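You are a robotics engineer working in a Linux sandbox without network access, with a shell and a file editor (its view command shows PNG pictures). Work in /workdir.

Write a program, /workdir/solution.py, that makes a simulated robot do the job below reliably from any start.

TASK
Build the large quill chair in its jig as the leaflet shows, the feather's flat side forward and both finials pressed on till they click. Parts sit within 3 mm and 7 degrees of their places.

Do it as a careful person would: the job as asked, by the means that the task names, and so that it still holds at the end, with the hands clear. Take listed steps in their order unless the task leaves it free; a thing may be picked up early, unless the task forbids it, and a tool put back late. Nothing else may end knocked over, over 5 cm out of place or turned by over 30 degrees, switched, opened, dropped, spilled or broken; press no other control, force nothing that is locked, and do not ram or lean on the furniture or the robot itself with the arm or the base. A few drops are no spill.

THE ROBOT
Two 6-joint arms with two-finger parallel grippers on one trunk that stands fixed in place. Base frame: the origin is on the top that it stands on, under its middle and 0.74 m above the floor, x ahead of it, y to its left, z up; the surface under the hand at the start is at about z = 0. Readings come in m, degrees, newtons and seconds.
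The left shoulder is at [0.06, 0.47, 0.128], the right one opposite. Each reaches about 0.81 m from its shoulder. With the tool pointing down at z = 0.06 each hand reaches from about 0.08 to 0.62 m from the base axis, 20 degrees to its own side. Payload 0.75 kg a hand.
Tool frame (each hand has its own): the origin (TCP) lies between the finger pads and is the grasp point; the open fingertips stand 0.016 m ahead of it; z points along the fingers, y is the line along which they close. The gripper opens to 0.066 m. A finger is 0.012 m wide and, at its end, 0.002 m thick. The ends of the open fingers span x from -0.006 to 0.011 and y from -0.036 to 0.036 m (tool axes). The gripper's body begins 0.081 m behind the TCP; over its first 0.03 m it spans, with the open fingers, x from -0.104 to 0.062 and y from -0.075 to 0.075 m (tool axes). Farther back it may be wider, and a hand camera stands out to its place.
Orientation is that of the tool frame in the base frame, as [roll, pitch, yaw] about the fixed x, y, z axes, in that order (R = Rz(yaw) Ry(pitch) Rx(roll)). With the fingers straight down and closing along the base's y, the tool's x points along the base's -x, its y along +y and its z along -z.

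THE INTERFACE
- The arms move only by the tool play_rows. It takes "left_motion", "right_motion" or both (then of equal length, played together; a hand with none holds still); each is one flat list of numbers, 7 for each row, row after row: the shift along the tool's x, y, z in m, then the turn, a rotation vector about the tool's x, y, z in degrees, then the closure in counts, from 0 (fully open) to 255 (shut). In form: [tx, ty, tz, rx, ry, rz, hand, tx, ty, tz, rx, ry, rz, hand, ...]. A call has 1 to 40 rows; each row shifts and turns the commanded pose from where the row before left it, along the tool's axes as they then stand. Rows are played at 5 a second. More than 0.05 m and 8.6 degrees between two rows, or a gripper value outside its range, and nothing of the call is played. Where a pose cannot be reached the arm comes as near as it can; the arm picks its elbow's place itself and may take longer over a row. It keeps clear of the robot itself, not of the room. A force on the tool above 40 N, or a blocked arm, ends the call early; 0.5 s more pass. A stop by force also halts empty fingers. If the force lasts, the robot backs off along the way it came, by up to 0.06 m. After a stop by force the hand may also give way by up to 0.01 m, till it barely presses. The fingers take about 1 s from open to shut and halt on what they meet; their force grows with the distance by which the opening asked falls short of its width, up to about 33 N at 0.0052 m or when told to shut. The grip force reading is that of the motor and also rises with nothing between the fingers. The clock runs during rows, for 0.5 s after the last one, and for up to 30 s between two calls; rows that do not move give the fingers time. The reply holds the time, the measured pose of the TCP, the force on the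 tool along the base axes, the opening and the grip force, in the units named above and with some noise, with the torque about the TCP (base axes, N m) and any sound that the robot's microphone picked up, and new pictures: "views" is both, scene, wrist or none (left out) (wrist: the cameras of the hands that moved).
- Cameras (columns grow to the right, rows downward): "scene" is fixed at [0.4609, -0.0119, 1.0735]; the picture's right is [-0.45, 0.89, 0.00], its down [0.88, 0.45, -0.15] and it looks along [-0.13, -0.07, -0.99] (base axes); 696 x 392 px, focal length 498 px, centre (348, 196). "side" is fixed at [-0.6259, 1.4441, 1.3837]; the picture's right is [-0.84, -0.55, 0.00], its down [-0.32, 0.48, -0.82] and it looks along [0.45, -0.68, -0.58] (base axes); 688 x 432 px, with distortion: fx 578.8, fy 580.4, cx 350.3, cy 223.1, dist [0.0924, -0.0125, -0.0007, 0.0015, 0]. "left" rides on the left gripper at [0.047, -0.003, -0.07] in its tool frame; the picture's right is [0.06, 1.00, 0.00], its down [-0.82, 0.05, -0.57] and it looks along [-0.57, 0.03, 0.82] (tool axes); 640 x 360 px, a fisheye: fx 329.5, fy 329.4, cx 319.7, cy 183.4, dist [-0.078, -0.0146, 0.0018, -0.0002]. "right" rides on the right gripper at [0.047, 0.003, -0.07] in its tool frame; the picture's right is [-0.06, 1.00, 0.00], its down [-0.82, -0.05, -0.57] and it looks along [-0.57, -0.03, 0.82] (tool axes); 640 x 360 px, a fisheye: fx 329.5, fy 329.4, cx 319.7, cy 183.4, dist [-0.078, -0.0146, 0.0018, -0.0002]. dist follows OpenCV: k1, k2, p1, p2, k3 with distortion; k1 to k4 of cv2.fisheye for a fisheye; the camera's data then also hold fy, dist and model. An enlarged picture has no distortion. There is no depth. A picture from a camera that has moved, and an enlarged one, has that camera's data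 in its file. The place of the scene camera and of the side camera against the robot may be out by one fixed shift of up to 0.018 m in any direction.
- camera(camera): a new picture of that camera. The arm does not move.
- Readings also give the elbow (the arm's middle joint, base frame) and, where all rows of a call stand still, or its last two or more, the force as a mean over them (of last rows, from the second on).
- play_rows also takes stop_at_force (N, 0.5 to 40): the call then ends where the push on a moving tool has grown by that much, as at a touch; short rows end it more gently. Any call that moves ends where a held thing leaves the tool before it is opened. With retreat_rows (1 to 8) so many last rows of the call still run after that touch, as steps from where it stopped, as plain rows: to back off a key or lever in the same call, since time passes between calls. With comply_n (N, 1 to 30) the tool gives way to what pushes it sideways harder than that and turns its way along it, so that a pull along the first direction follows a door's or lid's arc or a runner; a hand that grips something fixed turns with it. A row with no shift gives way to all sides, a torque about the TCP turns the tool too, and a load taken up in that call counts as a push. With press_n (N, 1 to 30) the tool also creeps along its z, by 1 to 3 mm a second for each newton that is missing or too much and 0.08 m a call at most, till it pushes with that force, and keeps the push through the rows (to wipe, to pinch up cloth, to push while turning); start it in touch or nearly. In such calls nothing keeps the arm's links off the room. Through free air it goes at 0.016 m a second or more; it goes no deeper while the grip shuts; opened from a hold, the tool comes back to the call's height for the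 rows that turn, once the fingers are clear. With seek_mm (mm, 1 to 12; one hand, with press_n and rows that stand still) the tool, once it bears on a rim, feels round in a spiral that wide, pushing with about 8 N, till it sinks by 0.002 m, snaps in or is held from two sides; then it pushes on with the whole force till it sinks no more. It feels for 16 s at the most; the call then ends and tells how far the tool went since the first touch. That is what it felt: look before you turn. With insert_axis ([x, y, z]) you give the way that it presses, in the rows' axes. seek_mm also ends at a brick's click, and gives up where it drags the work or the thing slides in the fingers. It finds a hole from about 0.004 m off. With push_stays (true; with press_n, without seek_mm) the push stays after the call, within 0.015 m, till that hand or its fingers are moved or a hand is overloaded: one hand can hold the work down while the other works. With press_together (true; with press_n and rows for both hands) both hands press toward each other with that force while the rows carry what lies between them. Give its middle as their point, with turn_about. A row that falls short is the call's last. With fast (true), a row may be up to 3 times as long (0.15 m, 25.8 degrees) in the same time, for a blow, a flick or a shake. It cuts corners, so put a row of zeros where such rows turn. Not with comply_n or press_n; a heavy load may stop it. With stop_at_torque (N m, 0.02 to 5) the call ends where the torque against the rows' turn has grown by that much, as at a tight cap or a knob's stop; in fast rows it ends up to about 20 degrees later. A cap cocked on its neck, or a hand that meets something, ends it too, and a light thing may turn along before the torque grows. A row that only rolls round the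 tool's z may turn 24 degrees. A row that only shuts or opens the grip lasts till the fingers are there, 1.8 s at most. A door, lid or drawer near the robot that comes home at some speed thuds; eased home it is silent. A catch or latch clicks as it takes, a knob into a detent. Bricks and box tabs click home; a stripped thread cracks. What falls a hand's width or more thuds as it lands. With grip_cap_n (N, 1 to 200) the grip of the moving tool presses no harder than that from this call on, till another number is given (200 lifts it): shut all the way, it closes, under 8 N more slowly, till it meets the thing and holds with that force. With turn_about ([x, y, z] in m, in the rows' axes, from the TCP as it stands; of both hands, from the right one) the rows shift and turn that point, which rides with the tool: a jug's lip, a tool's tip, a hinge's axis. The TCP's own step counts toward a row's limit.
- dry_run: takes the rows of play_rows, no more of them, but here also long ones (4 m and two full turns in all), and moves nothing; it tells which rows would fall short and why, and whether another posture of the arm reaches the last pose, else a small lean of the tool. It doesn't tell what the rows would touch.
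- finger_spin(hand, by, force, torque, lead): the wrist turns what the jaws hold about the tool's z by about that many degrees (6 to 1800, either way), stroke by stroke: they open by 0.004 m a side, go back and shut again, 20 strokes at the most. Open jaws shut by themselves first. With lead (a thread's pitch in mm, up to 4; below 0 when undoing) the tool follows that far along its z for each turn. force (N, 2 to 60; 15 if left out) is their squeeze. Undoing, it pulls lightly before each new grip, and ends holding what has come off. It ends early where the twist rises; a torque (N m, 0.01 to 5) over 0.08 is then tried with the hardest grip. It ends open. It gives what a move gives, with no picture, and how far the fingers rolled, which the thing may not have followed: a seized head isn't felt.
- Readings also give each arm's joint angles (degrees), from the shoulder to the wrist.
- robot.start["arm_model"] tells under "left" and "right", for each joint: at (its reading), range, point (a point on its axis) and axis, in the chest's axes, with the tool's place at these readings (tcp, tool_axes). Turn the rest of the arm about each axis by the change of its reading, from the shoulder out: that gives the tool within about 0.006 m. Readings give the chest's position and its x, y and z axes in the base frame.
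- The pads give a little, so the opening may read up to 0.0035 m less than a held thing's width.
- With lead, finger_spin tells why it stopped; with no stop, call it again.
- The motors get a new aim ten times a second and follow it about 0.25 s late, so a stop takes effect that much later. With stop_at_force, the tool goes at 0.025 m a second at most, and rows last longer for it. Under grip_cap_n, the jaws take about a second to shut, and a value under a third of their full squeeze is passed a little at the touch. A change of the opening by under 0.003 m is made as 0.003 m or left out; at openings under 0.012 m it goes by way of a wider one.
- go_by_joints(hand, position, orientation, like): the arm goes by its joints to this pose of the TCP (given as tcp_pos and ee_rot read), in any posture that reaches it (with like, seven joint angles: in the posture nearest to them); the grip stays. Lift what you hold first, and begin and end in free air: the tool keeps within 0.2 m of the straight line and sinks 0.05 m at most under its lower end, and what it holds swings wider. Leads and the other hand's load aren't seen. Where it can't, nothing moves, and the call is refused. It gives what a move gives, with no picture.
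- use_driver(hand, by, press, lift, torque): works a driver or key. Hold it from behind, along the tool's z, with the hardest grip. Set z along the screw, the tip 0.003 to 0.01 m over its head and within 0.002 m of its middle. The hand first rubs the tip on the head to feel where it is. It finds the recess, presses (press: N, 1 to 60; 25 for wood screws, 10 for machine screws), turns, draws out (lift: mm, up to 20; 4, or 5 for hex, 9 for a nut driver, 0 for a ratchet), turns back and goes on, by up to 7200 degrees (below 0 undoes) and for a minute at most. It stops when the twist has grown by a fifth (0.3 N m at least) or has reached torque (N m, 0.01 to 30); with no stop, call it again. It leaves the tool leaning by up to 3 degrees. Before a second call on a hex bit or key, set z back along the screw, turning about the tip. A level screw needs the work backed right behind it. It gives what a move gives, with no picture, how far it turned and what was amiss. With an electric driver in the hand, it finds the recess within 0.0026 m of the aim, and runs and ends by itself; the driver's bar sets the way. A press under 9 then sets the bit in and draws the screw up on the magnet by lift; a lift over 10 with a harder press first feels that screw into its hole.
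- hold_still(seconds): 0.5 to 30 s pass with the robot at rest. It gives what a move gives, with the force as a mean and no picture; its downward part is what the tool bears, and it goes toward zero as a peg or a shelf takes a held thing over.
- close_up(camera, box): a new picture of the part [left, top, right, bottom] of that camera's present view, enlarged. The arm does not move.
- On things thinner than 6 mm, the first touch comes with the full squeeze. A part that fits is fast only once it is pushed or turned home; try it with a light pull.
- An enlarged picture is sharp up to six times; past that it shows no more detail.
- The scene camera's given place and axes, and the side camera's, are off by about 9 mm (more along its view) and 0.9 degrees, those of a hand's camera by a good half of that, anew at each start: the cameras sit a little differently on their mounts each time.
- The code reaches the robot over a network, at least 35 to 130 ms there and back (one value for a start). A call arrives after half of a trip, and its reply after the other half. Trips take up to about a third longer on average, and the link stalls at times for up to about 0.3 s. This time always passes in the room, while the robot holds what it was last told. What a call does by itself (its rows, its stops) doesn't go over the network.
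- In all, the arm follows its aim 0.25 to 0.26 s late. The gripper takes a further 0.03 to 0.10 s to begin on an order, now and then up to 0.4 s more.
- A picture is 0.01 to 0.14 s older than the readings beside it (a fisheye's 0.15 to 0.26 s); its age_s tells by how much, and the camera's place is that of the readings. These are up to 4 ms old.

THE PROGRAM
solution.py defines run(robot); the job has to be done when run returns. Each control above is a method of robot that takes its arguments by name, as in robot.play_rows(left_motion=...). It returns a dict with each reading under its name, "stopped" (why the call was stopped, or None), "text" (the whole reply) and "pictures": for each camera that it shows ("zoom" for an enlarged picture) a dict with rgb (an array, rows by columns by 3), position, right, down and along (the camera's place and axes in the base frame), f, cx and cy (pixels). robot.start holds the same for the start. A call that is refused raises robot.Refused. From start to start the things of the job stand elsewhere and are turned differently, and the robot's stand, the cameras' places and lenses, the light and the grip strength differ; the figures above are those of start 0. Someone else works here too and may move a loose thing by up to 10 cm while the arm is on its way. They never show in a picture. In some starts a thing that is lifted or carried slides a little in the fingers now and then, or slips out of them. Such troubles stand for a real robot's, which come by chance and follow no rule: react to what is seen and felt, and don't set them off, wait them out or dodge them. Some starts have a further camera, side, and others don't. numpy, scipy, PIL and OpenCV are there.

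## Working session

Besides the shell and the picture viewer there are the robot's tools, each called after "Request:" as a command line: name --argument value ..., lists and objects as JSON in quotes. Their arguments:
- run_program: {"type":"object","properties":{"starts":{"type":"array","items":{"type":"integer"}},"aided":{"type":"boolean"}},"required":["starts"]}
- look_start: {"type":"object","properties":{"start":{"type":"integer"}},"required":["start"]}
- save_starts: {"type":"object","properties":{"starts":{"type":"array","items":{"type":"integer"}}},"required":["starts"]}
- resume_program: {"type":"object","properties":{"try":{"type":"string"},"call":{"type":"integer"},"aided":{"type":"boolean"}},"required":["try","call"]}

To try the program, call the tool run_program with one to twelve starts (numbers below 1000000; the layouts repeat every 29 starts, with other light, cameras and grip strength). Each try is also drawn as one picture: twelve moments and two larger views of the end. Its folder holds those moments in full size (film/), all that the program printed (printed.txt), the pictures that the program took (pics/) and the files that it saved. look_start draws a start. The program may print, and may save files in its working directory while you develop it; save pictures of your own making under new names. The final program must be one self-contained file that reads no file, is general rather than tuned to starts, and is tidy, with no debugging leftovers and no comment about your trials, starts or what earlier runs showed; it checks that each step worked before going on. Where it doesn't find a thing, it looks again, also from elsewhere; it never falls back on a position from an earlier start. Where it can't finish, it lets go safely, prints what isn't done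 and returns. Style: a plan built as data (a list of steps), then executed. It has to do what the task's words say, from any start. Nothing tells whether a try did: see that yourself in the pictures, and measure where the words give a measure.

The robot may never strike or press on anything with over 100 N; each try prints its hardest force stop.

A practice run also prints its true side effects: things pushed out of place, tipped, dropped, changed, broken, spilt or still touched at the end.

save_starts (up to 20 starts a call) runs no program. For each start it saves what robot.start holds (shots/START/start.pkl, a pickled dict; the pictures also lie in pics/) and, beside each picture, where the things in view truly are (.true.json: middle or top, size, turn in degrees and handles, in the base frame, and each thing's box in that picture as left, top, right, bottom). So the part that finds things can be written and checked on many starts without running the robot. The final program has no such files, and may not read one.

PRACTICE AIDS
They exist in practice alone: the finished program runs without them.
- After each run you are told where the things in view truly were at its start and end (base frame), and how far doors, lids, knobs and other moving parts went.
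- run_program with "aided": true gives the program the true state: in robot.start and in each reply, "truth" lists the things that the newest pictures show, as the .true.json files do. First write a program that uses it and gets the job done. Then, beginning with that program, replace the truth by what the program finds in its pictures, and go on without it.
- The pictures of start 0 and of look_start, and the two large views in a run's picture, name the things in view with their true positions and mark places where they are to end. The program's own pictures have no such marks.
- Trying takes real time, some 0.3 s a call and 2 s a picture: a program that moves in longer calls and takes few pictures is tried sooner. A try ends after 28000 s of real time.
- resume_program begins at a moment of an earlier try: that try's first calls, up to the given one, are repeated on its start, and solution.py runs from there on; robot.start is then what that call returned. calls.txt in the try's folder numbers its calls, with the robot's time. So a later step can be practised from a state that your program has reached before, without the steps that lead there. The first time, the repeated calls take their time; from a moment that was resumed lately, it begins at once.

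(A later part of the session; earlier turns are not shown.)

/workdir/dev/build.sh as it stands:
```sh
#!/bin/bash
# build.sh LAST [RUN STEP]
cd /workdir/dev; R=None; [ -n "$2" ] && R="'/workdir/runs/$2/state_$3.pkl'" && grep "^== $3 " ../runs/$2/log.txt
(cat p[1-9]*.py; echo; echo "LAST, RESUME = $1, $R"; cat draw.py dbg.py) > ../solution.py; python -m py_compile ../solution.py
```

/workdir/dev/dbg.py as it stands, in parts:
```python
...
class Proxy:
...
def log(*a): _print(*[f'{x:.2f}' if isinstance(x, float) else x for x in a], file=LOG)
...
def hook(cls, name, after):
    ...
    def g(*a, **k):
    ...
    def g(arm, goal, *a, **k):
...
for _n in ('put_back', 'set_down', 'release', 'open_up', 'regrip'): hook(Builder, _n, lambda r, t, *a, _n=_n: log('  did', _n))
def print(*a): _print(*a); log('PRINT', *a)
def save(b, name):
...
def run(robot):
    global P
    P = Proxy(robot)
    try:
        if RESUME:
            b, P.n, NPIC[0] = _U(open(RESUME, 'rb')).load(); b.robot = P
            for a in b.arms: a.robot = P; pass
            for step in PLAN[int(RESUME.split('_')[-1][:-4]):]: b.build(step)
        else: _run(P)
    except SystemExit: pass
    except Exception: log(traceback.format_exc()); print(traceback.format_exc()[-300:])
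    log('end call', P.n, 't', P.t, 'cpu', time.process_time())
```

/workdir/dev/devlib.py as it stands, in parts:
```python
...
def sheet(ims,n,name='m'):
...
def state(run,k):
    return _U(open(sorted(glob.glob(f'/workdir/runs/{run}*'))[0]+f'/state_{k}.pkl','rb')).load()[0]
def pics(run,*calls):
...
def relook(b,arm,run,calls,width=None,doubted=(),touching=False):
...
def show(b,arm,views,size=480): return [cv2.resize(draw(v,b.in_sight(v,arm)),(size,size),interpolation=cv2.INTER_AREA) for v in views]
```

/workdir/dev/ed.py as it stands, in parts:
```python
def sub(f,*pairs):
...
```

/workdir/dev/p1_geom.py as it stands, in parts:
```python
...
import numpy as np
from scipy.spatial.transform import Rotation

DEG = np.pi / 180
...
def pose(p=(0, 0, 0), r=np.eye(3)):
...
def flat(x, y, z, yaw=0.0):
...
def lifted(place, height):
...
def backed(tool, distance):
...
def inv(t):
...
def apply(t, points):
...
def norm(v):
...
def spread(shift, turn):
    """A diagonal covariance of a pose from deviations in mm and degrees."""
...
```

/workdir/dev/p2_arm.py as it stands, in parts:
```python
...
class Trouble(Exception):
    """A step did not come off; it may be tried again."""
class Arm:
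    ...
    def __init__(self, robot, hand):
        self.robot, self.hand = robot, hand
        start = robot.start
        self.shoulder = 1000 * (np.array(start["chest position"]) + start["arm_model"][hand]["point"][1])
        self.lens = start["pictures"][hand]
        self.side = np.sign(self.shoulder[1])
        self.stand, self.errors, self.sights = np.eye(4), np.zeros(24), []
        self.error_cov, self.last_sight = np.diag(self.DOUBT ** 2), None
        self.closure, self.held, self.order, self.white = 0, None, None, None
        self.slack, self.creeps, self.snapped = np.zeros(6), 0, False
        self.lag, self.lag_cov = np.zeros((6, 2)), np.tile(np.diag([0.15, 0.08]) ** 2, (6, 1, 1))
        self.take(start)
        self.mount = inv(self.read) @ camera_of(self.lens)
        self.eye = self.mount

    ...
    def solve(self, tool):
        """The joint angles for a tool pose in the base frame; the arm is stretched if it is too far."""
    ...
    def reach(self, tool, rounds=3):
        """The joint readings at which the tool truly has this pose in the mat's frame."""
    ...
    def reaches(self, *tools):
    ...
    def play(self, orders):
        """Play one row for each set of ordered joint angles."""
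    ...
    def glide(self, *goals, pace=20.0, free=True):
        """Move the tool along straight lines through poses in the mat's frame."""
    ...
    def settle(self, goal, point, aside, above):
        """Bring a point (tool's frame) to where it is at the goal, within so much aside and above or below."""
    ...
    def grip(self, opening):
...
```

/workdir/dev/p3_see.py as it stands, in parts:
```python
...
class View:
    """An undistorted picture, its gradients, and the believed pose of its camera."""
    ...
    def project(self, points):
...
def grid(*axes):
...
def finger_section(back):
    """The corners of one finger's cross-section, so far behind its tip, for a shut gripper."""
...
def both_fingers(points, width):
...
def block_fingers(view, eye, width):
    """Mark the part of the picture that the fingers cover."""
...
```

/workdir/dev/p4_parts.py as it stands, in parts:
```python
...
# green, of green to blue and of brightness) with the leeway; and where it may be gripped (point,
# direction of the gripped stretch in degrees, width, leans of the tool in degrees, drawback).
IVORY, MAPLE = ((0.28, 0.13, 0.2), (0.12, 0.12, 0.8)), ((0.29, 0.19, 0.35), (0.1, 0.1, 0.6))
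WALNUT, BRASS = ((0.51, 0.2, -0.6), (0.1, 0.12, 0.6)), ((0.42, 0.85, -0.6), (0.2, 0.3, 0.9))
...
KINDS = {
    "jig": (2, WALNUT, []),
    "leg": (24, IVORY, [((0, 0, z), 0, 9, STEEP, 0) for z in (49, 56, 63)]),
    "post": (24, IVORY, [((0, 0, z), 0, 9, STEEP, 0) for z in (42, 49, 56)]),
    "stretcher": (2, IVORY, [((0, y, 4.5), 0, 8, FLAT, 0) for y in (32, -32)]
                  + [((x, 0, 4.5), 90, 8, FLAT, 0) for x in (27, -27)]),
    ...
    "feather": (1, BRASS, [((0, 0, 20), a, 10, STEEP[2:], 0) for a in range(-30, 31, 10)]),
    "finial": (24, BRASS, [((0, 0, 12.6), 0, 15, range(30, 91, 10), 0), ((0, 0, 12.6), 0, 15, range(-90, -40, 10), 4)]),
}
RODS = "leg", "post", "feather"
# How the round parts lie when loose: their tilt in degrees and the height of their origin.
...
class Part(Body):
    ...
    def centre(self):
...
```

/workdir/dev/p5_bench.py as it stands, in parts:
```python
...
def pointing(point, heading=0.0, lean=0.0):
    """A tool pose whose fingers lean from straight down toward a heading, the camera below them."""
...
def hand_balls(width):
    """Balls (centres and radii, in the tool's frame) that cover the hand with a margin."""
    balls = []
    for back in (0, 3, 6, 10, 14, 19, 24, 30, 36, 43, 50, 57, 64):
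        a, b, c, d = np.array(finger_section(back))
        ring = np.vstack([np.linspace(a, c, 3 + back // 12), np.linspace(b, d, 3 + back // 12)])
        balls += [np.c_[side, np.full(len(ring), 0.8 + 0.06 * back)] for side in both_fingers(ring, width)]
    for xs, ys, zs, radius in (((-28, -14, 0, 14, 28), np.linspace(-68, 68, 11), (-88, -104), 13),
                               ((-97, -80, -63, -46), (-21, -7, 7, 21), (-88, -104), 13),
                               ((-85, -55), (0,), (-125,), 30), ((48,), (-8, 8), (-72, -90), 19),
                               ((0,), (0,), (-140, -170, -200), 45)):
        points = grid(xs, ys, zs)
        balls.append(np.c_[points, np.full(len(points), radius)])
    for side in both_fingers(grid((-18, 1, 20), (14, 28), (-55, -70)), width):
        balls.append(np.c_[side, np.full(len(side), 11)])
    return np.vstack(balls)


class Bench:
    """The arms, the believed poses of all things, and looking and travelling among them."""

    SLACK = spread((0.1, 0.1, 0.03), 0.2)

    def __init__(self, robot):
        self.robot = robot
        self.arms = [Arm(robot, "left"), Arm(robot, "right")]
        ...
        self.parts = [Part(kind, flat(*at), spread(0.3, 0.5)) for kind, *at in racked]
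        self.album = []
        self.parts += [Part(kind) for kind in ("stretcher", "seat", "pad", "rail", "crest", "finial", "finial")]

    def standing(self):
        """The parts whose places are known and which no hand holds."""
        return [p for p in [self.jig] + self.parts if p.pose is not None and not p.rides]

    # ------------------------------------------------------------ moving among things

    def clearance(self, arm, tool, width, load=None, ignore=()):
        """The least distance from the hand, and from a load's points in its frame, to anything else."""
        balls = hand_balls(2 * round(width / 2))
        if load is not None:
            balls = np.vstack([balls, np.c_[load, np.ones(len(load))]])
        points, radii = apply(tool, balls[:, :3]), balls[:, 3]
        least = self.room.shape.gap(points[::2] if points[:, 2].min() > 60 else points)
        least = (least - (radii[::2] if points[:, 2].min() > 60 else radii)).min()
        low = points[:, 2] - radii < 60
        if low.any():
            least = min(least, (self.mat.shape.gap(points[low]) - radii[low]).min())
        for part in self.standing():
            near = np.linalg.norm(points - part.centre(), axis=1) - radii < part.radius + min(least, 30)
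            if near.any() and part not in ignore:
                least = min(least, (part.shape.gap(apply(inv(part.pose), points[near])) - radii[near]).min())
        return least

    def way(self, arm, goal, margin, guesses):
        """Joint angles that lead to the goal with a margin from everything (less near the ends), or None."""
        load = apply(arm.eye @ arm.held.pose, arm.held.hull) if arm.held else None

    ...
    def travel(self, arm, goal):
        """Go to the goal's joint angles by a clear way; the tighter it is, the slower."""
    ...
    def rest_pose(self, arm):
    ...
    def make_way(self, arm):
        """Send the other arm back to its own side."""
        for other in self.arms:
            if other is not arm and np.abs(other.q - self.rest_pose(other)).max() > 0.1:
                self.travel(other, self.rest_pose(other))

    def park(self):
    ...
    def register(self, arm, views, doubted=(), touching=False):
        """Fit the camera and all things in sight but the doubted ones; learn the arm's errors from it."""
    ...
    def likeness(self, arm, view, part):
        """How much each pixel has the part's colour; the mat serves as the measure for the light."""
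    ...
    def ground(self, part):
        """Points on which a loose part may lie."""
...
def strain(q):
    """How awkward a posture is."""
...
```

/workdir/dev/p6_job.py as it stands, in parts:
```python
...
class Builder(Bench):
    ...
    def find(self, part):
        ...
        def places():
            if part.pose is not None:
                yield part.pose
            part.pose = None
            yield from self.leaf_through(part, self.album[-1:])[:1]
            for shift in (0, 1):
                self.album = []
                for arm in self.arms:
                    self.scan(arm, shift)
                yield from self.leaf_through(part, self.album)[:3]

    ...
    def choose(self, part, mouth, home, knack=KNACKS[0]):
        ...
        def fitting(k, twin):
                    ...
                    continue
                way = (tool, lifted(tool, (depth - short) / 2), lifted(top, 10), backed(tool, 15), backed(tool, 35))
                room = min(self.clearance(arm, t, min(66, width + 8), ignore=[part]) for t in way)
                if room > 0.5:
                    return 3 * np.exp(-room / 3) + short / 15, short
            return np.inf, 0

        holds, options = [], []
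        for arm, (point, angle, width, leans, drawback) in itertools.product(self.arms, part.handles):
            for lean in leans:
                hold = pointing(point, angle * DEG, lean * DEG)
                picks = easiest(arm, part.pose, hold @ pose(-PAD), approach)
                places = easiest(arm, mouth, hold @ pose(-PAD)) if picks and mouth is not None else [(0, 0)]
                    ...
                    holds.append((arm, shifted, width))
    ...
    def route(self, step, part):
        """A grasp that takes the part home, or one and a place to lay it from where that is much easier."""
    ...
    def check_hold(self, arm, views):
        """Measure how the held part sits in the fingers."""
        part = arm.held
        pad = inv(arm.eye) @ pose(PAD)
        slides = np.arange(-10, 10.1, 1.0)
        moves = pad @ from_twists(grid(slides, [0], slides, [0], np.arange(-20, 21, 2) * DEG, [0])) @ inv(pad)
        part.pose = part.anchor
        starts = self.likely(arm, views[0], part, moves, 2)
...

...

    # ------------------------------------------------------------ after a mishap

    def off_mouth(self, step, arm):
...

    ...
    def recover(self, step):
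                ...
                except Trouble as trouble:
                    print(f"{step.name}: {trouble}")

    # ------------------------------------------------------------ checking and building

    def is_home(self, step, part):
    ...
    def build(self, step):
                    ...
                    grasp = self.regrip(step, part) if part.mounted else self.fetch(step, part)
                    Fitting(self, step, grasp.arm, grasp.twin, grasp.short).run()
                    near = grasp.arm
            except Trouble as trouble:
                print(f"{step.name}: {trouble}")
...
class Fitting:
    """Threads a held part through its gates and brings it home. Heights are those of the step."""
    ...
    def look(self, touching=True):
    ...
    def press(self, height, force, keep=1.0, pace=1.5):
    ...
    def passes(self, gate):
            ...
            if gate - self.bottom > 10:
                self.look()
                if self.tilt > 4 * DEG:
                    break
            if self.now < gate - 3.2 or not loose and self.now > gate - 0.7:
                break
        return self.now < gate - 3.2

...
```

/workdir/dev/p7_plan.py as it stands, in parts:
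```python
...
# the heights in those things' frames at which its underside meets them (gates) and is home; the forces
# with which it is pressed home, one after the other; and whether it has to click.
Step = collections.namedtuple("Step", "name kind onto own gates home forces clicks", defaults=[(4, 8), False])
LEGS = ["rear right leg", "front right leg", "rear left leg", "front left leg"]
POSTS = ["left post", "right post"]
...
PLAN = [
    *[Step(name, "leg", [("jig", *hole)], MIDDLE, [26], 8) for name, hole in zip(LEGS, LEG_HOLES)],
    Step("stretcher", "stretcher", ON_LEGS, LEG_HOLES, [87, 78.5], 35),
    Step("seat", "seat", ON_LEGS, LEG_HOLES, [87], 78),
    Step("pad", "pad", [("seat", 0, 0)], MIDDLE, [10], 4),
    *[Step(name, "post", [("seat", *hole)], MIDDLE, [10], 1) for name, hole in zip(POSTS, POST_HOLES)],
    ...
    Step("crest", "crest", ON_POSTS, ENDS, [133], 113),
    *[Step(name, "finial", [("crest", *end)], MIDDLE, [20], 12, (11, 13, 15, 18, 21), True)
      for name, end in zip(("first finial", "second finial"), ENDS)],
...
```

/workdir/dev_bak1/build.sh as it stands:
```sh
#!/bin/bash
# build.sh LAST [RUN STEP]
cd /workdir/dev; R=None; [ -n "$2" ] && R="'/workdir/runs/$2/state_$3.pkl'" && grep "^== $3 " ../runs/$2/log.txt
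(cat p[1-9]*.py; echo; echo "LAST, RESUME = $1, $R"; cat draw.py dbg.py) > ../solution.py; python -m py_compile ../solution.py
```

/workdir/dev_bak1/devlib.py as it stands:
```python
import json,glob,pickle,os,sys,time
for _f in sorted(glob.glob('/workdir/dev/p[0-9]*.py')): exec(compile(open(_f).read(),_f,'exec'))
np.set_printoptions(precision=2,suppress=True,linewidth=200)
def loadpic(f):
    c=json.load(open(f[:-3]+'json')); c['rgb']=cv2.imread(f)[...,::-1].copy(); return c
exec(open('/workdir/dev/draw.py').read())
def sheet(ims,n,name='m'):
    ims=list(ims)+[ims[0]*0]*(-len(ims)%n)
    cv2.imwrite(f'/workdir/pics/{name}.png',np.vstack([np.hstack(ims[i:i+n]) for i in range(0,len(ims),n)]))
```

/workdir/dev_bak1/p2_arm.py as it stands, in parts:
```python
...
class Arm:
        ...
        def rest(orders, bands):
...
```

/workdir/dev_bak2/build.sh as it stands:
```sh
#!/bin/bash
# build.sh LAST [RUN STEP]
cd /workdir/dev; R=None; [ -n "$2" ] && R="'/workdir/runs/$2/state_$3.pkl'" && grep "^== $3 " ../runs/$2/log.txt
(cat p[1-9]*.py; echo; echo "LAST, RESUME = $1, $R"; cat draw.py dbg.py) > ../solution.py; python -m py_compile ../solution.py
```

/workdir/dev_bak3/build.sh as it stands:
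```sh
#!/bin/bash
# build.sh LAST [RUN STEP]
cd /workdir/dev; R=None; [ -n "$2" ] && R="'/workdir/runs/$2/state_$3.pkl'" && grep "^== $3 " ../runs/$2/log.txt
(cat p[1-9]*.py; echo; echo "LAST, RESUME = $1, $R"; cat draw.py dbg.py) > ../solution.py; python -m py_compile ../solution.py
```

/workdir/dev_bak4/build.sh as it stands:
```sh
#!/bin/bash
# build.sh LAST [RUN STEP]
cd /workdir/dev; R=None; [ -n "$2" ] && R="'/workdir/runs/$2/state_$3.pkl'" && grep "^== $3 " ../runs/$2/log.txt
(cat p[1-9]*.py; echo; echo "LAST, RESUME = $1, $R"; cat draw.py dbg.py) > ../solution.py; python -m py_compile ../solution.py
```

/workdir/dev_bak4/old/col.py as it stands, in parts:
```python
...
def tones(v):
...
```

```bash
cd /workdir/dev; cat > e.py <<'EOF'
from ed import *
sub('p1_geom.py', ('from scipy.spatial.transform import Rotation', 'from scipy.spatial.distance import cdist\nfrom scipy.spatial.transform import Rotation'))
sub('p2_arm.py', ('self.slack, self.creeps, self.snapped = np.zeros(6), 0, False', 'self.slack, self.creeps, self.snapped, self.steadies = np.zeros(6), 0, False, False'))
sub('p5_bench.py',
('''    return np.vstack(balls)

''', '''    return np.vstack(balls)


def hands_apart(*hands):
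    """The least distance between two hands, each given by its tool's pose and its opening."""
    a, b = (np.c_[apply(tool, balls[:, :3]), balls[:, 3]]
            for tool, balls in ((tool, hand_balls(2 * round(width / 2))) for tool, width in hands))
    return (cdist(a[:, :3], b[:, :3]) - a[:, 3:] - b[:, 3]).min()

'''),
('''    # ------------------------------------------------------------ moving among things
''', '''    def other(self, arm):
        return self.arms[arm is self.arms[0]]

    # ------------------------------------------------------------ moving among things
'''),
('''radii[near]).min())
        return least
''', '''radii[near]).min())
        other = self.other(arm)
        if other.held or other.steadies:
            least = min(least, hands_apart((tool, width), (other.tool(), other.width)))
        return least
'''),
('''        for other in self.arms:
            if other is not arm and np.abs(other.q - self.rest_pose(other)).max() > 0.1:
                self.travel(other, self.rest_pose(other))
''', '''        other = self.other(arm)
        if np.abs(other.q - self.rest_pose(other)).max() > 0.1:
            self.travel(other, self.rest_pose(other))
'''))
sub('p4_parts.py',
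('''    "finial": (24, BRASS, [((0, 0, 12.6), 0, 15, range(30, 91, 10), 0), ((0, 0, 12.6), 0, 15, range(-90, -40, 10), 4)]),
''', '''    "finial": (24, BRASS, [((0, 0, 12.6), 0, 15, range(30, 91, 10), 0), ((0, 0, 12.6), 0, 15, range(-90, -40, 10), 4)]
               + [((0, 0, 10.1), 0, 20.2, [90], 2, roll) for roll in (90, -90)]),
'''),
('''leans of the tool in degrees, drawback).''', '''leans of the tool in degrees, drawback and, for a
# grip end to end, the tool's roll).'''))
sub('p6_job.py',
('''        for arm, (point, angle, width, leans, drawback) in itertools.product(self.arms, part.handles):
            for lean in leans:
                hold = pointing(point, angle * DEG, lean * DEG)
''', '''        for arm, (point, angle, width, leans, drawback, *roll) in itertools.product(self.arms, part.handles):
            for lean in leans:
                hold = pointing(point, angle * DEG, lean * DEG) @ flat(0, 0, 0, sum(roll) * DEG)
'''),
('''        part = arm.held
        arm.grip(min(66, arm.width + 9))
        arm.play([arm.order])
        part.pose, part.rides, arm.held = place, False, None
''', '''        part, tool = arm.held, arm.tool()
        widths = [min(66, arm.width + spare) for spare in (22, 15, 9)]
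        rooms = [min(self.clearance(arm, backed(tool, back), width) for back in (0, 12, 24, 35)) for width in widths]
        arm.grip(next(width for width, room in zip(widths, rooms) if room > min(5, rooms[-1] - 0.5)))
        arm.play([arm.order])
        part.pose, part.rides, arm.held = place, False, None
'''),
('''    # ------------------------------------------------------------ after a mishap
''', '''    # ------------------------------------------------------------ holding the chair down

    def steadying_pose(self, arm, point, fitting):
        """How shut fingers can bear on a point, clear of the hand that fits: the tool's pose and its lowest tip."""
        tips, out = np.vstack(both_fingers(finger_section(0), 0)), point - apply(arm.stand, arm.shoulder)
        top, bottom = fitting.tool(fitting.step.gates[0] + 24), fitting.tool(fitting.step.home)
        best = (np.inf,)
        for turn, lean, roll in grid(range(-30, 46, 15), (45, 55, 65), range(-90, 91, 30)) * DEG:
            tool = pointing((0, 0, 0), np.arctan2(out[1], out[0]) + turn * arm.side, lean) @ flat(0, 0, 0, roll)
            tip = tips[apply(tool, tips)[:, 2].argmin()]
            tool = pose(point - apply(tool, tip)) @ tool
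            cost = strain(arm.reach(tool)) + roll ** 2
            if cost < best[0] and arm.reaches(tool, lifted(tool, 25)):
                room = min(self.clearance(arm, lifted(tool, up), 0) for up in (25, 40))
                apart = min(hands_apart((lifted(tool, up), 0), (other, 35))
                            for up in (0, 25) for other in (top, bottom, backed(bottom, 35)))
                if room > 10 and apart > 10 and self.clearance(arm, lifted(tool, 4), 0) > 1.5:
                    best = min(best, (cost + 20 / room + 100 / apart, tool, tip), key=lambda b: b[0])
        if best[0] == np.inf:
            raise Trouble("there is no way to hold the chair down")
        return best[1:]

    def steady(self, fitting):
        """Hold the chair down with the free hand, so that a hard push on a post cannot tip the seat."""
        name, spot, force = fitting.step.steadied
        arm, part = self.other(fitting.arm), self.done[name]
        point = apply(part.pose, spot)
        tool, tip = self.steadying_pose(arm, point, fitting)
        arm.grip(0)
        self.travel(arm, arm.reach(lifted(tool, 25)))
        self.look(arm)
        tool, arm.steadies = pose(apply(part.pose, spot) - point) @ tool, True
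        arm.settle(lifted(tool, 7), tip, 2, 3)
        arm.press(tool, tip, force)
        self.loosen(1.5, 1)
        miss = apply(arm.tool(), tip) - apply(tool, tip)
        if norm(miss[:2]) > 9 or not -7 < miss[2] < 2.5:
            raise Trouble(f"the {arm.hand} hand does not bear on the {name}")

    def stop_steadying(self):
        for arm in self.arms:
            if arm.steadies:
                arm.steadies = False
                arm.glide(lifted(arm.tool(), 25), pace=4, free=False)
                self.loosen(1.5, 1)

    def loosen(self, shift, turn):
        """Allow that the parts of the chair may have moved a little."""
        for part in self.done.values():
            if part is not self.jig:
                part.cov = part.cov + spread((shift, shift, shift / 6), turn)

    # ------------------------------------------------------------ after a mishap
'''),
('''        for arm in self.arms:
            for remedy in (self.put_back, self.set_down, self.release, self.open_up):
''', '''        for arm in [arm for arm in self.arms if not arm.steadies]:
            for remedy in (self.put_back, self.set_down, self.release, self.open_up):
'''),
('''                    print(f"{step.name}: {trouble}")

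    # ---''', '''                    print(f"{step.name}: {trouble}")
        self.stop_steadying()

    # ---'''),
('''                    Fitting(self, step, grasp.arm, grasp.twin, grasp.short).run()
                    near = grasp.arm
''', '''                    fitting, near = Fitting(self, step, grasp.arm, grasp.twin, grasp.short), grasp.arm
                    if step.steadied:
                        self.steady(fitting)
                    fitting.run()
                    self.stop_steadying()
'''),
('''            self.look()
            if self.arm.snapped if self.step.clicks else self.now < self.bottom + 2.2:
                return True
''', '''            self.look()
            if self.arm.snapped if self.step.clicks else self.now < self.bottom + 2.2:
                return True
            if self.tilt > 12 * DEG or self.now < self.bottom - 3:
                return False
'''))
sub('p7_plan.py',
('''# with which it is pressed home, one after the other; and whether it has to click.
Step = collections.namedtuple("Step", "name kind onto own gates home forces clicks", defaults=[(4, 8), False])
''', '''# with which it is pressed home, one after the other; whether it has to click; and on what, where and how
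# hard the other hand bears meanwhile.
Step = collections.namedtuple("Step", "name kind onto own gates home forces clicks steadied",
                              defaults=[(4, 8), False, None])
'''),
('(11, 13, 15, 18, 21), True)', '(11, 13, 15, 18, 21), True, ("pad", (-14, 0, 18), 8))'))
sub('dbg.py', ("for a in b.arms: a.robot = P; pass", "for a in b.arms: a.robot = P; a.steadies = False\n            for p in b.parts: p.handles = KINDS[p.name][2]"),
("def print(*a)", '''def _sp(r, t, b, arm, point, fitting):
    T = r[0]; log(' steady', arm.hand, f'head {np.arctan2(T[1, 2], T[0, 2]) / DEG:.0f} lean {np.arccos(-T[2, 2]) / DEG:.0f} q {(arm.reach(T) / DEG).round()} apart {hands_apart((T, 0), (fitting.tool(12), 35)):.0f} {t:.0f}s')
hook(Builder, 'steadying_pose', _sp)
def print(*a)'''))
EOF
python e.py
sed -i "s/    return _U(open(sorted(glob.glob(f'\/workdir\/runs\/{run}\*'))\[0\]+f'\/state_{k}.pkl','rb')).load()\[0\]/    b=_U(open(sorted(glob.glob(f'\/workdir\/runs\/{run}*'))[0]+f'\/state_{k}.pkl','rb')).load()[0]\n    for a in b.arms: a.steadies=False\n    for p in b.parts: p.handles=KINDS[p.name][2]\n    return b/" devlib.py
cat > t8.py <<'EOF'
exec(open('devlib.py').read())
for run in ('041_start1022','041_start20031','041_start499997','041_start500013'):
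  for k in (12,13):
    b=state(run,k); step=PLAN[k]
    part=[p for p in b.parts if p.name==step.kind and p not in b.done.values()][0]
    t=time.time()
    try: g,pl=b.route(step,part)
    except Trouble as e: print(run,k,e); continue
    print(run,k,part.centre(),g.arm.hand,g.width,'cost',round(g.cost,1),None if pl is None else pl[:2,3],round(time.time()-t))
    if pl is not None: continue
    arm=g.arm; arm.held=part; part.pose=inv(arm.eye)@inv(g.hold); part.rides=True
    arm.q=b.rest_pose(arm)
    f=Fitting(b,step,arm,g.twin,g.short); o=b.other(arm); t=time.time()
    T,tip=b.steadying_pose(o,apply(b.done['pad'].pose,(-14,0,18)),f); F=f.tool(12)
    print(f'   fit head {np.arctan2(F[1, 2], F[0, 2]) / DEG:.0f} lean {np.arccos(-F[2, 2]) / DEG:.0f} | head {np.arctan2(T[1, 2], T[0, 2]) / DEG:.0f} lean {np.arccos(-T[2, 2]) / DEG:.0f} q {(o.reach(T) / DEG).round()} apart {hands_apart((T, 0), (F, 35)):.0f} room {b.clearance(o,lifted(T,25),0):.0f} {time.time()-t:.1f}s',tip)
EOF
python t8.py
```

```text
041_start1022 12 [ -60.09 -371.6    17.3 ] right 15 cost 4.2 None 1
   fit head 75 lean 50 | head -19 lean 65 q [-80.  19. 107.  82.  53. -53.] apart 46 room 23 2.3s [ 8.8 -1.5 16. ]
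041_start1022 13 [ 182.86 -265.54    6.5 ] right 20.2 cost 12.2 [-112.57 -180.  ] 4
041_start20031 12 [  31.66 -387.15   16.66] right 15 cost 7.0 None 1
   fit head 75 lean 60 | head -38 lean 65 q [-78.  35.  80.  79.  38. -35.] apart 46 room 23 1.9s [ 8.8 -1.5 16. ]
041_start20031 13 [ -52.7  -369.47   16.74] right 15 cost 6.0 None 1
   fit head 46 lean 50 | head -53 lean 55 q [-70.  31.  81.  42.  23. -79.] apart 47 room 24 1.9s [ 8.8  1.5 16. ]
041_start499997 12 [  66.86 -365.86   18.29] right 15 cost 4.7 None 0
   fit head 75 lean 50 | head -14 lean 65 q [-82.  22. 102.  80.  56. -55.] apart 43 room 23 1.8s [ 8.8 -1.5 16. ]Traceback (most recent call last):
  File "/workdir/dev/t8.py", line 7, in <module>
    try: g,pl=b.route(step,part)
              ~~~~~~~^^^^^^^^^^^
  File "/workdir/dev/p6_job.py", line 172, in route
    direct = self.choose(part, mouth, home, knack)
  File "/workdir/dev/p6_job.py", line 144, in choose
    picks = easiest(arm, part.pose, hold @ pose(-PAD), approach)
  File "/workdir/dev/p6_job.py", line 106, in easiest
    postures = [arm.solve(inv(arm.stand) @ aim(twin, hold)) for twin in part.twins(place)]
                                                                        ~~~~~~~~~~^^^^^^^
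  File "/workdir/dev/p4_parts.py", line 149, in twins
    return [place @ flat(0, 0, 0, 2 * np.pi * k / self.turns) for k in range(self.turns)]
            ~~~~~~^~~~~~~~~~~~~~~~~~~~~~~~~~~~~~~~~~~~~~~~~~~
ValueError: matmul: Input operand 0 does not have enough dimensions (has 0, gufunc core with signature (n?,k),(k,m?)->(n?,m?) requires 1)
```

```bash
cd /workdir/dev; sed -i 's/    t=time.time()\n    try/XX/; s/^    try: g,pl=b.route(step,part)/    if part.pose is None: continue\n    try: g,pl=b.route(step,part)/; s/^for run in .*/for run in ("041_start500013",):/' t8.py; python t8.py; ./build.sh 99 041_start1022 12; grep "^==" ../runs/041_start1022/log.txt | tail -3;  grep "^==" ../runs/041_start20031/log.txt | tail -3; grep "^==" ../runs/041_start500013/log.txt | tail -3
```

```text
041_start500013 12 [  -9.69 -252.62   16.84] right 15 cost 4.4 None 0
   fit head 75 lean 50 | head -17 lean 65 q [-79.  21. 104.  80.  57. -54.] apart 46 room 23 2.4s [ 8.8 -1.5 16. ]
041_start500013 13 [ 207.69 -245.97    6.79] right 15 cost 4.9 None 0
   fit head 61 lean 50 | head -47 lean 45 q [-64.  10. 107.  30.  26. -71.] apart 35 room 24 2.3s [ 8.8  1.5 16. ]
== 12 first finial call 392 t 810 cpu 146
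== 11 crest call 358 t 733 cpu 136
== 12 first finial call 392 t 810 cpu 146
== 13 second finial call 428 t 879 cpu 153
== 11 crest call 395 t 800 cpu 133
== 12 first finial call 426 t 856 cpu 141
== 13 second finial call 455 t 912 cpu 147
== 11 crest call 405 t 807 cpu 150
== 12 first finial call 451 t 899 cpu 164
== 13 second finial call 488 t 973 cpu 170
```

Request:
resume_program --try "041_start1022" --call 392 --aided true

```text
start 1022: the program ran to its end; ended at 1058 s after 109 calls; force stops 0; side effects: none; picture: runs/043_start1022/film.png
truly, at the start (base frame, m): swan quill leg middle [0.455, 0.32, 0.054], turned -90.0 degrees; swan quill leg middle [0.455, 0.272, 0.054], turned -90.0 degrees; swan quill leg middle [0.455, 0.224, 0.054], turned -90.0 degrees; swan quill leg middle [0.455, 0.176, 0.054], turned -90.0 degrees; quill stretcher frame middle [0.35, 0.185, 0.023], turned -90.0 degrees; maple seat frame middle [0.265, 0.347, 0.02], turned 165.0 degrees; long quill post middle [0.465, -0.136, 0.08], turned -90.0 degrees; long quill post middle [0.465, -0.248, 0.08], turned -90.0 degrees; maple back rail middle [0.38, -0.15, 0.023], turned -90.0 degrees; feather splat middle [0.465, -0.189, 0.055], turned -90.0 degrees; arched crest rail middle [0.486, -0.014, 0.02], turned -56.0 degrees; drop-in seat pad middle [0.453, -0.322, 0.019], turned -96.0 degrees; brass finial middle [0.3, -0.351, 0.017], turned 89.0 degrees; brass finial middle [0.549, -0.249, 0.007], turned 0.0 degrees; weighted chair jig middle [0.325, 0.02, 0.023], turned -90.0 degrees; chair job board middle [0.36, 0.02, 0.014], turned -90.0 degrees
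truly, at the end (base frame, m): swan quill leg middle [0.351, -0.01, 0.061], turned -122.0 degrees; swan quill leg middle [0.297, -0.01, 0.061], turned -120.0 degrees; swan quill leg middle [0.351, 0.054, 0.061], turned -121.0 degrees; swan quill leg middle [0.297, 0.054, 0.061], turned -104.0 degrees; quill stretcher frame middle [0.324, 0.022, 0.057], turned -90.0 degrees; maple seat frame middle [0.329, 0.022, 0.101], turned -90.0 degrees; long quill post middle [0.366, 0.058, 0.163], turned -31.0 degrees; long quill post middle [0.366, -0.014, 0.163], turned -54.0 degrees; maple back rail middle [0.366, 0.022, 0.129], turned -90.0 degrees; feather splat middle [0.365, 0.025, 0.166], turned -91.0 degrees; arched crest rail middle [0.366, 0.022, 0.22], turned -90.0 degrees; drop-in seat pad middle [0.324, 0.022, 0.109], turned 90.0 degrees; brass finial middle [0.366, 0.058, 0.232], turned -21.0 degrees; brass finial middle [0.366, -0.014, 0.232], turned 71.0 degrees; weighted chair jig middle [0.324, 0.022, 0.023], turned -90.0 degrees; chair job board middle [0.36, 0.02, 0.014], turned -90.0 degrees
```

View /workdir/runs/043_start1022/film.png

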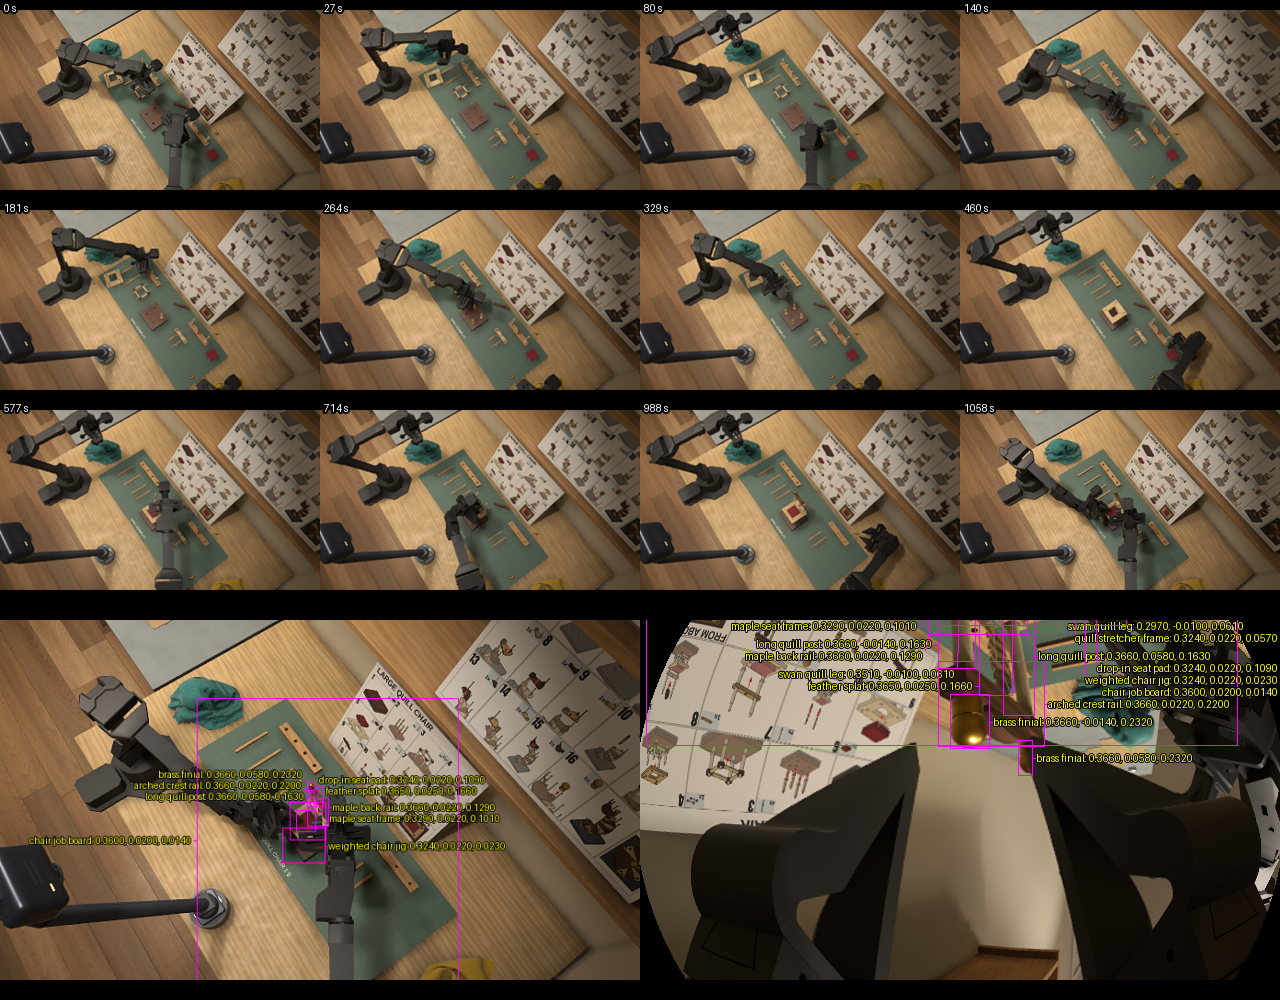

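```bash
cd /workdir/runs/043_start1022; cat printed.txt | tail; cut -c1-190 log.txt
```

```text
== 12 first finial call 392 t 0 cpu 1
  look#396 r ok  581/626 d [-0.2 -0.1  0.3] finial:0.2 
  look#399 r ok  771/862 d [ 0.5 -0.4 -0.1] 
   meas inspect finial 0.87/258 d [-0. -0. -0.  0. -0. -0.] at [-114.7 -339.7   16.9] ax [52.2 23.2] yaw 21.2 v73 
 choose right [-3.4  0.  15.5] head 24 lean -35 q [ 33.  15. 121.   5.  79.   6.] -> head 75 lean 50 q [ 55.  14.  82.  25.  38. -33.] short 0.00 cost 3.97 opening 28 0s
    grip 28 width 27.90
  look#403 r ok  287/292 d [-0.2 -0.5  0.6] 
   meas grab finial 0.94/206 d [ 0.5  0.3  0.1  0.2 -0.8 -0. ] at [-114.7 -339.4   16.4] ax [52.2 23. ] yaw 21.5 v74 
    creep  [17.6  7.2 12.7] -> [ 1.2 -0.2 -0.5] turn [-0.  -0.2  0.1] Fz -2
    creep  [ 1.2 -0.2 15. ] -> [ 1.1 -0.1  0.9] turn [-0.  -0.3 -0. ] Fz 1
    grip 0 width 13.30
  look#409 r ok T 182/183 d [-0.2 -0.7  0.3] 
   meas grab finial 0.89/154 d [-0.2  0.1 -0.2  0.7 -0.5 -0. ] at [-114.5 -340.4   16.6] ax [52.4 22.2] yaw 19.9 v75 
 steady left head -19 lean 65 q [-80.  19. 107.  82.  53. -53.] apart 46 2s
    grip 0 width 0.00
  look#413 l ok  656/811 d [ 0.8  0.8 -0.4] 
    creep  [-1.4 -1.2 16.7] -> [-0.3  1.3  0.9] turn [ 0.   0.4 -0.3] Fz -1
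    press (8,) [-0.3  1.3  7.9] -> [-1.5  1.9 -0.3] turn [-0.9  1.2  0.8] Fz 12
    creep  [-4.   0.5 10.2] -> [-1.6 -0.1 -2.7] turn [-0.2  0.2  0.2] Fz 4
  look#419 r ok  648/835 d [ 0.   0.5 -0.2] post:0.4 
   meas check_hold finial 0.87/123 d [ 0.1  0.1 -0.   0.3 -0.6  0. ] at [  4.8  38.  241.2] ax [ 0.3 -0.4] yaw 75.6 v76 
    creep  [-0.3 -0.6  7.2] -> [-1.8 -0.7  4. ] turn [ 0.3  0.1 -0. ] Fz -0
    creep  [-1.8 -0.7  4. ] -> [-0.8 -1.2 -0.4] turn [-0.3  0.1 -0.2] Fz -5
    press (5,) [-0.8 -1.2  6.1] -> [ 0.7 -1.1 -3.5] turn [-0.7 -0.1  0.1] Fz 3
   !! None snap
    press (11,) [ 0.7 -1.1  2. ] -> [-0.4 -0.3  0.4] turn [-0.2 -0.1  0.3] Fz -2
  look#425 r ok T 609/799 d [ 0.3  0.4 -0.2] crest:0.5 
   meas check_hold finial 0.85/109 d [ 0.6  0.  -0.1 -0.1 -2.7  0. ] at [  5.2  38.6 222.3] ax [-0.8 -1.6] yaw 77.0 v77 
    grip 35.30 width 35.40
    creep  [  6.7  25.5 -23. ] -> [-0.6  1.7 -2.7] turn [-0.2  0.4  0.1] Fz 0
  look#431 r ok  506/581 d [0.5 0.2 0.2] 
   meas sits finial 0.93/192 d [ 0.  -0.3  1.1  2.  -0.7  0. ] at [  6.4  38.2 222.3] ax [-0.7 -2. ] yaw -0.0 v78 
  sits True [ 0.  -0.3  1.1  2.  -0.7  0. ] sd 1.5
== 13 second finial call 431 t 895 cpu 11
    grip 66 width 66.00
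  look#436 r ok  200/203 d [ 0.2 -0.2 -0.1] 
  look#439 r ok  186/188 d [ 0.3 -0.2 -0.5] 
    grip 66 width 66.00
  look#443 l ok  1190/1376 d [0.3 0.5 0. ] 
  look#445 l ok  882/948 d [0.  0.6 0.1] 
  look#447 l ok  565/610 d [ 0.1  0.5 -0. ] 
  look#449 l ok  882/1009 d [0.5 0.6 0. ] 
  look#451 l ok  1179/1433 d [1.  0.7 0.1] 
  look#453 l ok  837/955 d [0.2 0.3 0.1] 
  look#456 r ok  1058/1170 d [ 0.  -0.3 -0.3] 
  look#458 r ok  760/771 d [-0.2 -0.4 -0.1] 
  look#460 r ok  415/439 d [ 0.1 -0.1  0. ] 
  look#462 r ok  983/1087 d [-0.2 -1.2 -0.4] 
  look#464 r ok  1211/1459 d [ 0.1  0.3 -0.2] 
  look#466 r ok  679/746 d [-0.2 -0.1 -0.1] 
  look#469 r ok  203/205 d [ 0.3 -0.  -0. ] 
   meas inspect finial 0.87/195 d [ 0.  0.  0.  0. -0.  0.] at [ 185.6 -259.3    6.7] ax [ 19.5 -53.7] yaw -64.4 v79 
 choose right [-3.4  0.  15.5] head -70 lean -35 q [ 9. 43. 73. 36. 75. 66.] -> head 60 lean 50 q [55.  1. 99.  7. 30. -9.] short 0.00 cost 4.30 opening 28 0s
    grip 28 width 27.90
  look#473 r ok  192/197 d [-0.5  0.1 -0.5] 
   meas grab finial 0.91/207 d [ 0.1 -0.   0.  -0.6  0.2  0. ] at [ 185.6 -259.3    6.6] ax [ 20.1 -53.5] yaw -64.2 v80 
    creep  [  5.4 -18.4  11.3] -> [1.5 0.1 1.2] turn [-0.2 -0.2  0.1] Fz -0
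    creep  [ 1.5  0.1 16.7] -> [-0.2 -0.2  1.7] turn [-0.1 -0.1  0.1] Fz 1
    creep  [-0.2 -0.2  1.7] -> [-0.3  0.1 -0.7] turn [ 0.1 -0.   0. ] Fz 0
    grip 0 width 13.30
  look#480 r ok T 126/126 d [-0.6  0.6 -0.3] 
   meas grab finial 0.81/147 d [-0.1 -0.  -0.2 -0.1 -0.4  0. ] at [ 185.1 -259.2    6.7] ax [ 20.1 -53.4] yaw -65.3 v81 
 steady left head -34 lean 55 q [ -72.   10.  113.   73.   31. -123.] apart 58 2s
    grip 0 width 0.00
  look#484 l ok  608/746 d [ 0.6  0.2 -0.5] 
    creep  [-2.4  1.1 15.5] -> [-0.5  0.4  1.6] turn [-0.3  0.4 -0.1] Fz 0
    press (8,) [-0.5  0.4  8.6] -> [-0.8  0.6  0.3] turn [-0.7  0.8  0.5] Fz 10
    creep  [-0.1 -1.3  6.2] -> [-0.2  0.1  1.9] turn [ 0.3 -0.   0.1] Fz 3
  look#490 r ok  956/1097 d [0.5 0.4 0.1] 
   meas check_hold finial 0.92/83 d [ 0.3 -0.  -0.  -0.  -0.9 -0. ] at [  6.4 -33.5 246.7] ax [-0.4 -1. ] yaw 60.3 v82 
    creep  [-0.2 -1.  12.3] -> [0.2 1.  1.8] turn [ 0.3 -0.3  0.1] Fz 4
    press (5,) [0.2 1.  8.3] -> [-1.  -1.4 -3.8] turn [-0.6  0.3  0.2] Fz 5
   !! None snap
    press (11,) [-1.  -1.4  2. ] -> [-0.3 -0.5  0.8] turn [0.2 0.1 0.1] Fz 4
  look#495 r ok T 996/1156 d [-0.  -0.1 -0.2] 
   meas check_hold finial 0.86/127 d [ 0.9 -0.  -0.1 -0.  -2.7 -0. ] at [  6.2 -33.2 222.8] ax [-0.7 -1.7] yaw 60.4 v83 
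    grip 35.30 width 35.40
    creep  [ 12.9  22.9 -23.1] -> [-1.  -0.2 -3. ] turn [-0.4  0.5 -0. ] Fz -2
  look#501 r ok  852/1032 d [0.3 0.5 0.3] 
   meas sits finial 0.85/210 d [-0.3 -0.2  0.8  1.3 -0.8 -0. ] at [  6.6 -32.6 222.2] ax [-0.8 -1.3] yaw 0.5 v84 
  sits True [-0.3 -0.2  0.8  1.3 -0.8 -0. ] sd 1.5
end call 501 t 1057.60 cpu 34.64
```

```bash
cd /workdir/dev; cat > t8.py <<'EOF'
exec(open('devlib.py').read())
b=state('043_start1022',13); arm=b.arms[1]
part=[p for p in b.parts if p.name=='finial' and p not in b.done.values()][0]
print(part.centre())
os.system('sed -n 430,440p ../runs/043_start1022/calls.txt | cut -c1-100')
views=relook(b,arm,'043_start1022',[435,436],66,[part])
g=b.ground(part); g=g[np.linalg.norm((g-part.centre())[:,:2],axis=1)<22]; print(len(g))
like=b.likeness(arm,views[0],part)
r=b.spot(arm,views,part,g); print(r)
if r[1] is not None: part.pose=r[1]
sheet(show(b,arm,views)+[cv2.cvtColor(cv2.resize((like*255).astype(np.uint8),(480,480)),cv2.COLOR_GRAY2BGR)],3)
EOF
python t8.py
```

```text
430 895.2 s close_up
431 895.3 s close_up
432 902.3 s play_rows
433 907.6 s play_rows
434 909.2 s play_rows
435 909.3 s close_up
436 909.4 s close_up
437 912.4 s play_rows
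438 912.5 s close_up
439 912.6 s close_up
440 918.0 s play_rows
[ 182.86 -265.54    6.5 ]
reg True
172
(np.float64(0.4982072551123806), array([[   0.  ,    0.91,    0.41,  184.72],
       [  -0.01,    0.41,   -0.91, -258.96],
       [  -1.  ,    0.  ,    0.01,    7.33],
       [   0.  ,    0.  ,    0.  ,    1.  ]]))
```

View /workdir/pics/m.png

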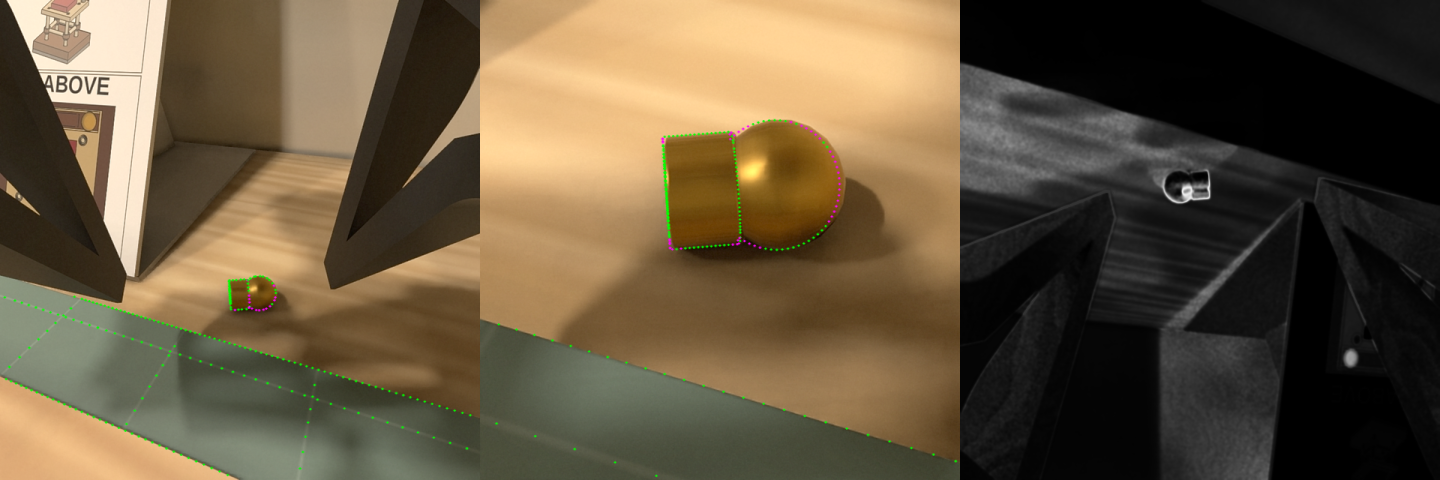

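```bash
cd /workdir/dev; cat > t8.py <<'EOF'
exec(open('devlib.py').read())
import re
for d in sorted(glob.glob('/workdir/runs/0[34][13789]_*')):
    run=os.path.basename(d); L=open(d+'/log.txt').read().split('\n'); k=None
    for i,l in enumerate(L):
        if l.startswith('=='): k=int(l.split()[1])
        if 'meas inspect finial' in l:
            j=max(n for n in range(i) if 'look#' in L[n]); c=int(re.search(r'#(\d+)',L[j])[1])
            at=np.array(re.search(r'at \[(.*?)\]',l)[1].split(),float); ax=np.array(re.search(r'ax \[(.*?)\]',l)[1].split(),float)/57.3
            try:
                b=state(run,k); arm=b.arms[L[j].split()[1]=='r']; part=[p for p in b.parts if p.name=='finial' and p not in b.done.values()][0]
                views=[View(p) for p in pics(run,c-1,c)]; arm.q=arm.solve(views[0].given@inv(arm.mount)); arm.width=66
                for v in views: block_fingers(v,arm.eye,66)
                b.register(arm,views,[part]); v=views[0]; b.likeness(arm,v,part)
            except Exception as e: print(run,k,repr(e)[:60]); continue
            P=flat(*at,np.arctan2(ax[1],ax[0]))@pose(r=part.rest[:3,:3])
            r,g,bb=cv2.split(np.log(cv2.blur(v.smooth,(3,3))+4)); tones=cv2.merge([r-g,g-bb,(r+g+bb)/3])-arm.white
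            u,w=v.project(apply(inv(v.pose)@P,part.cores)).astype(int).T; T=tones[w,u]
            a=np.arange(24)*15*DEG; ring=apply(P,part.middle)*(1,1,0)+(0,0,at[2]-6.5)+20*np.c_[np.cos(a),np.sin(a),0*a]; u,w=v.project(apply(inv(v.pose),ring)).astype(int).T
            print(run,k,'table' if at[2]<10 else 'mat  ',np.percentile(T,15,0),np.percentile(T,85,0),'ring',np.median(tones[w,u],0))
EOF
python t8.py
```

```text
Traceback (most recent call last):
  File "/workdir/dev/t8.py", line 4, in <module>
    run=os.path.basename(d); L=open(d+'/log.txt').read().split('\n'); k=None
                               ~~~~^^^^^^^^^^^^^^
FileNotFoundError: [Errno 2] No such file or directory: '/workdir/runs/033_start0/log.txt'
```

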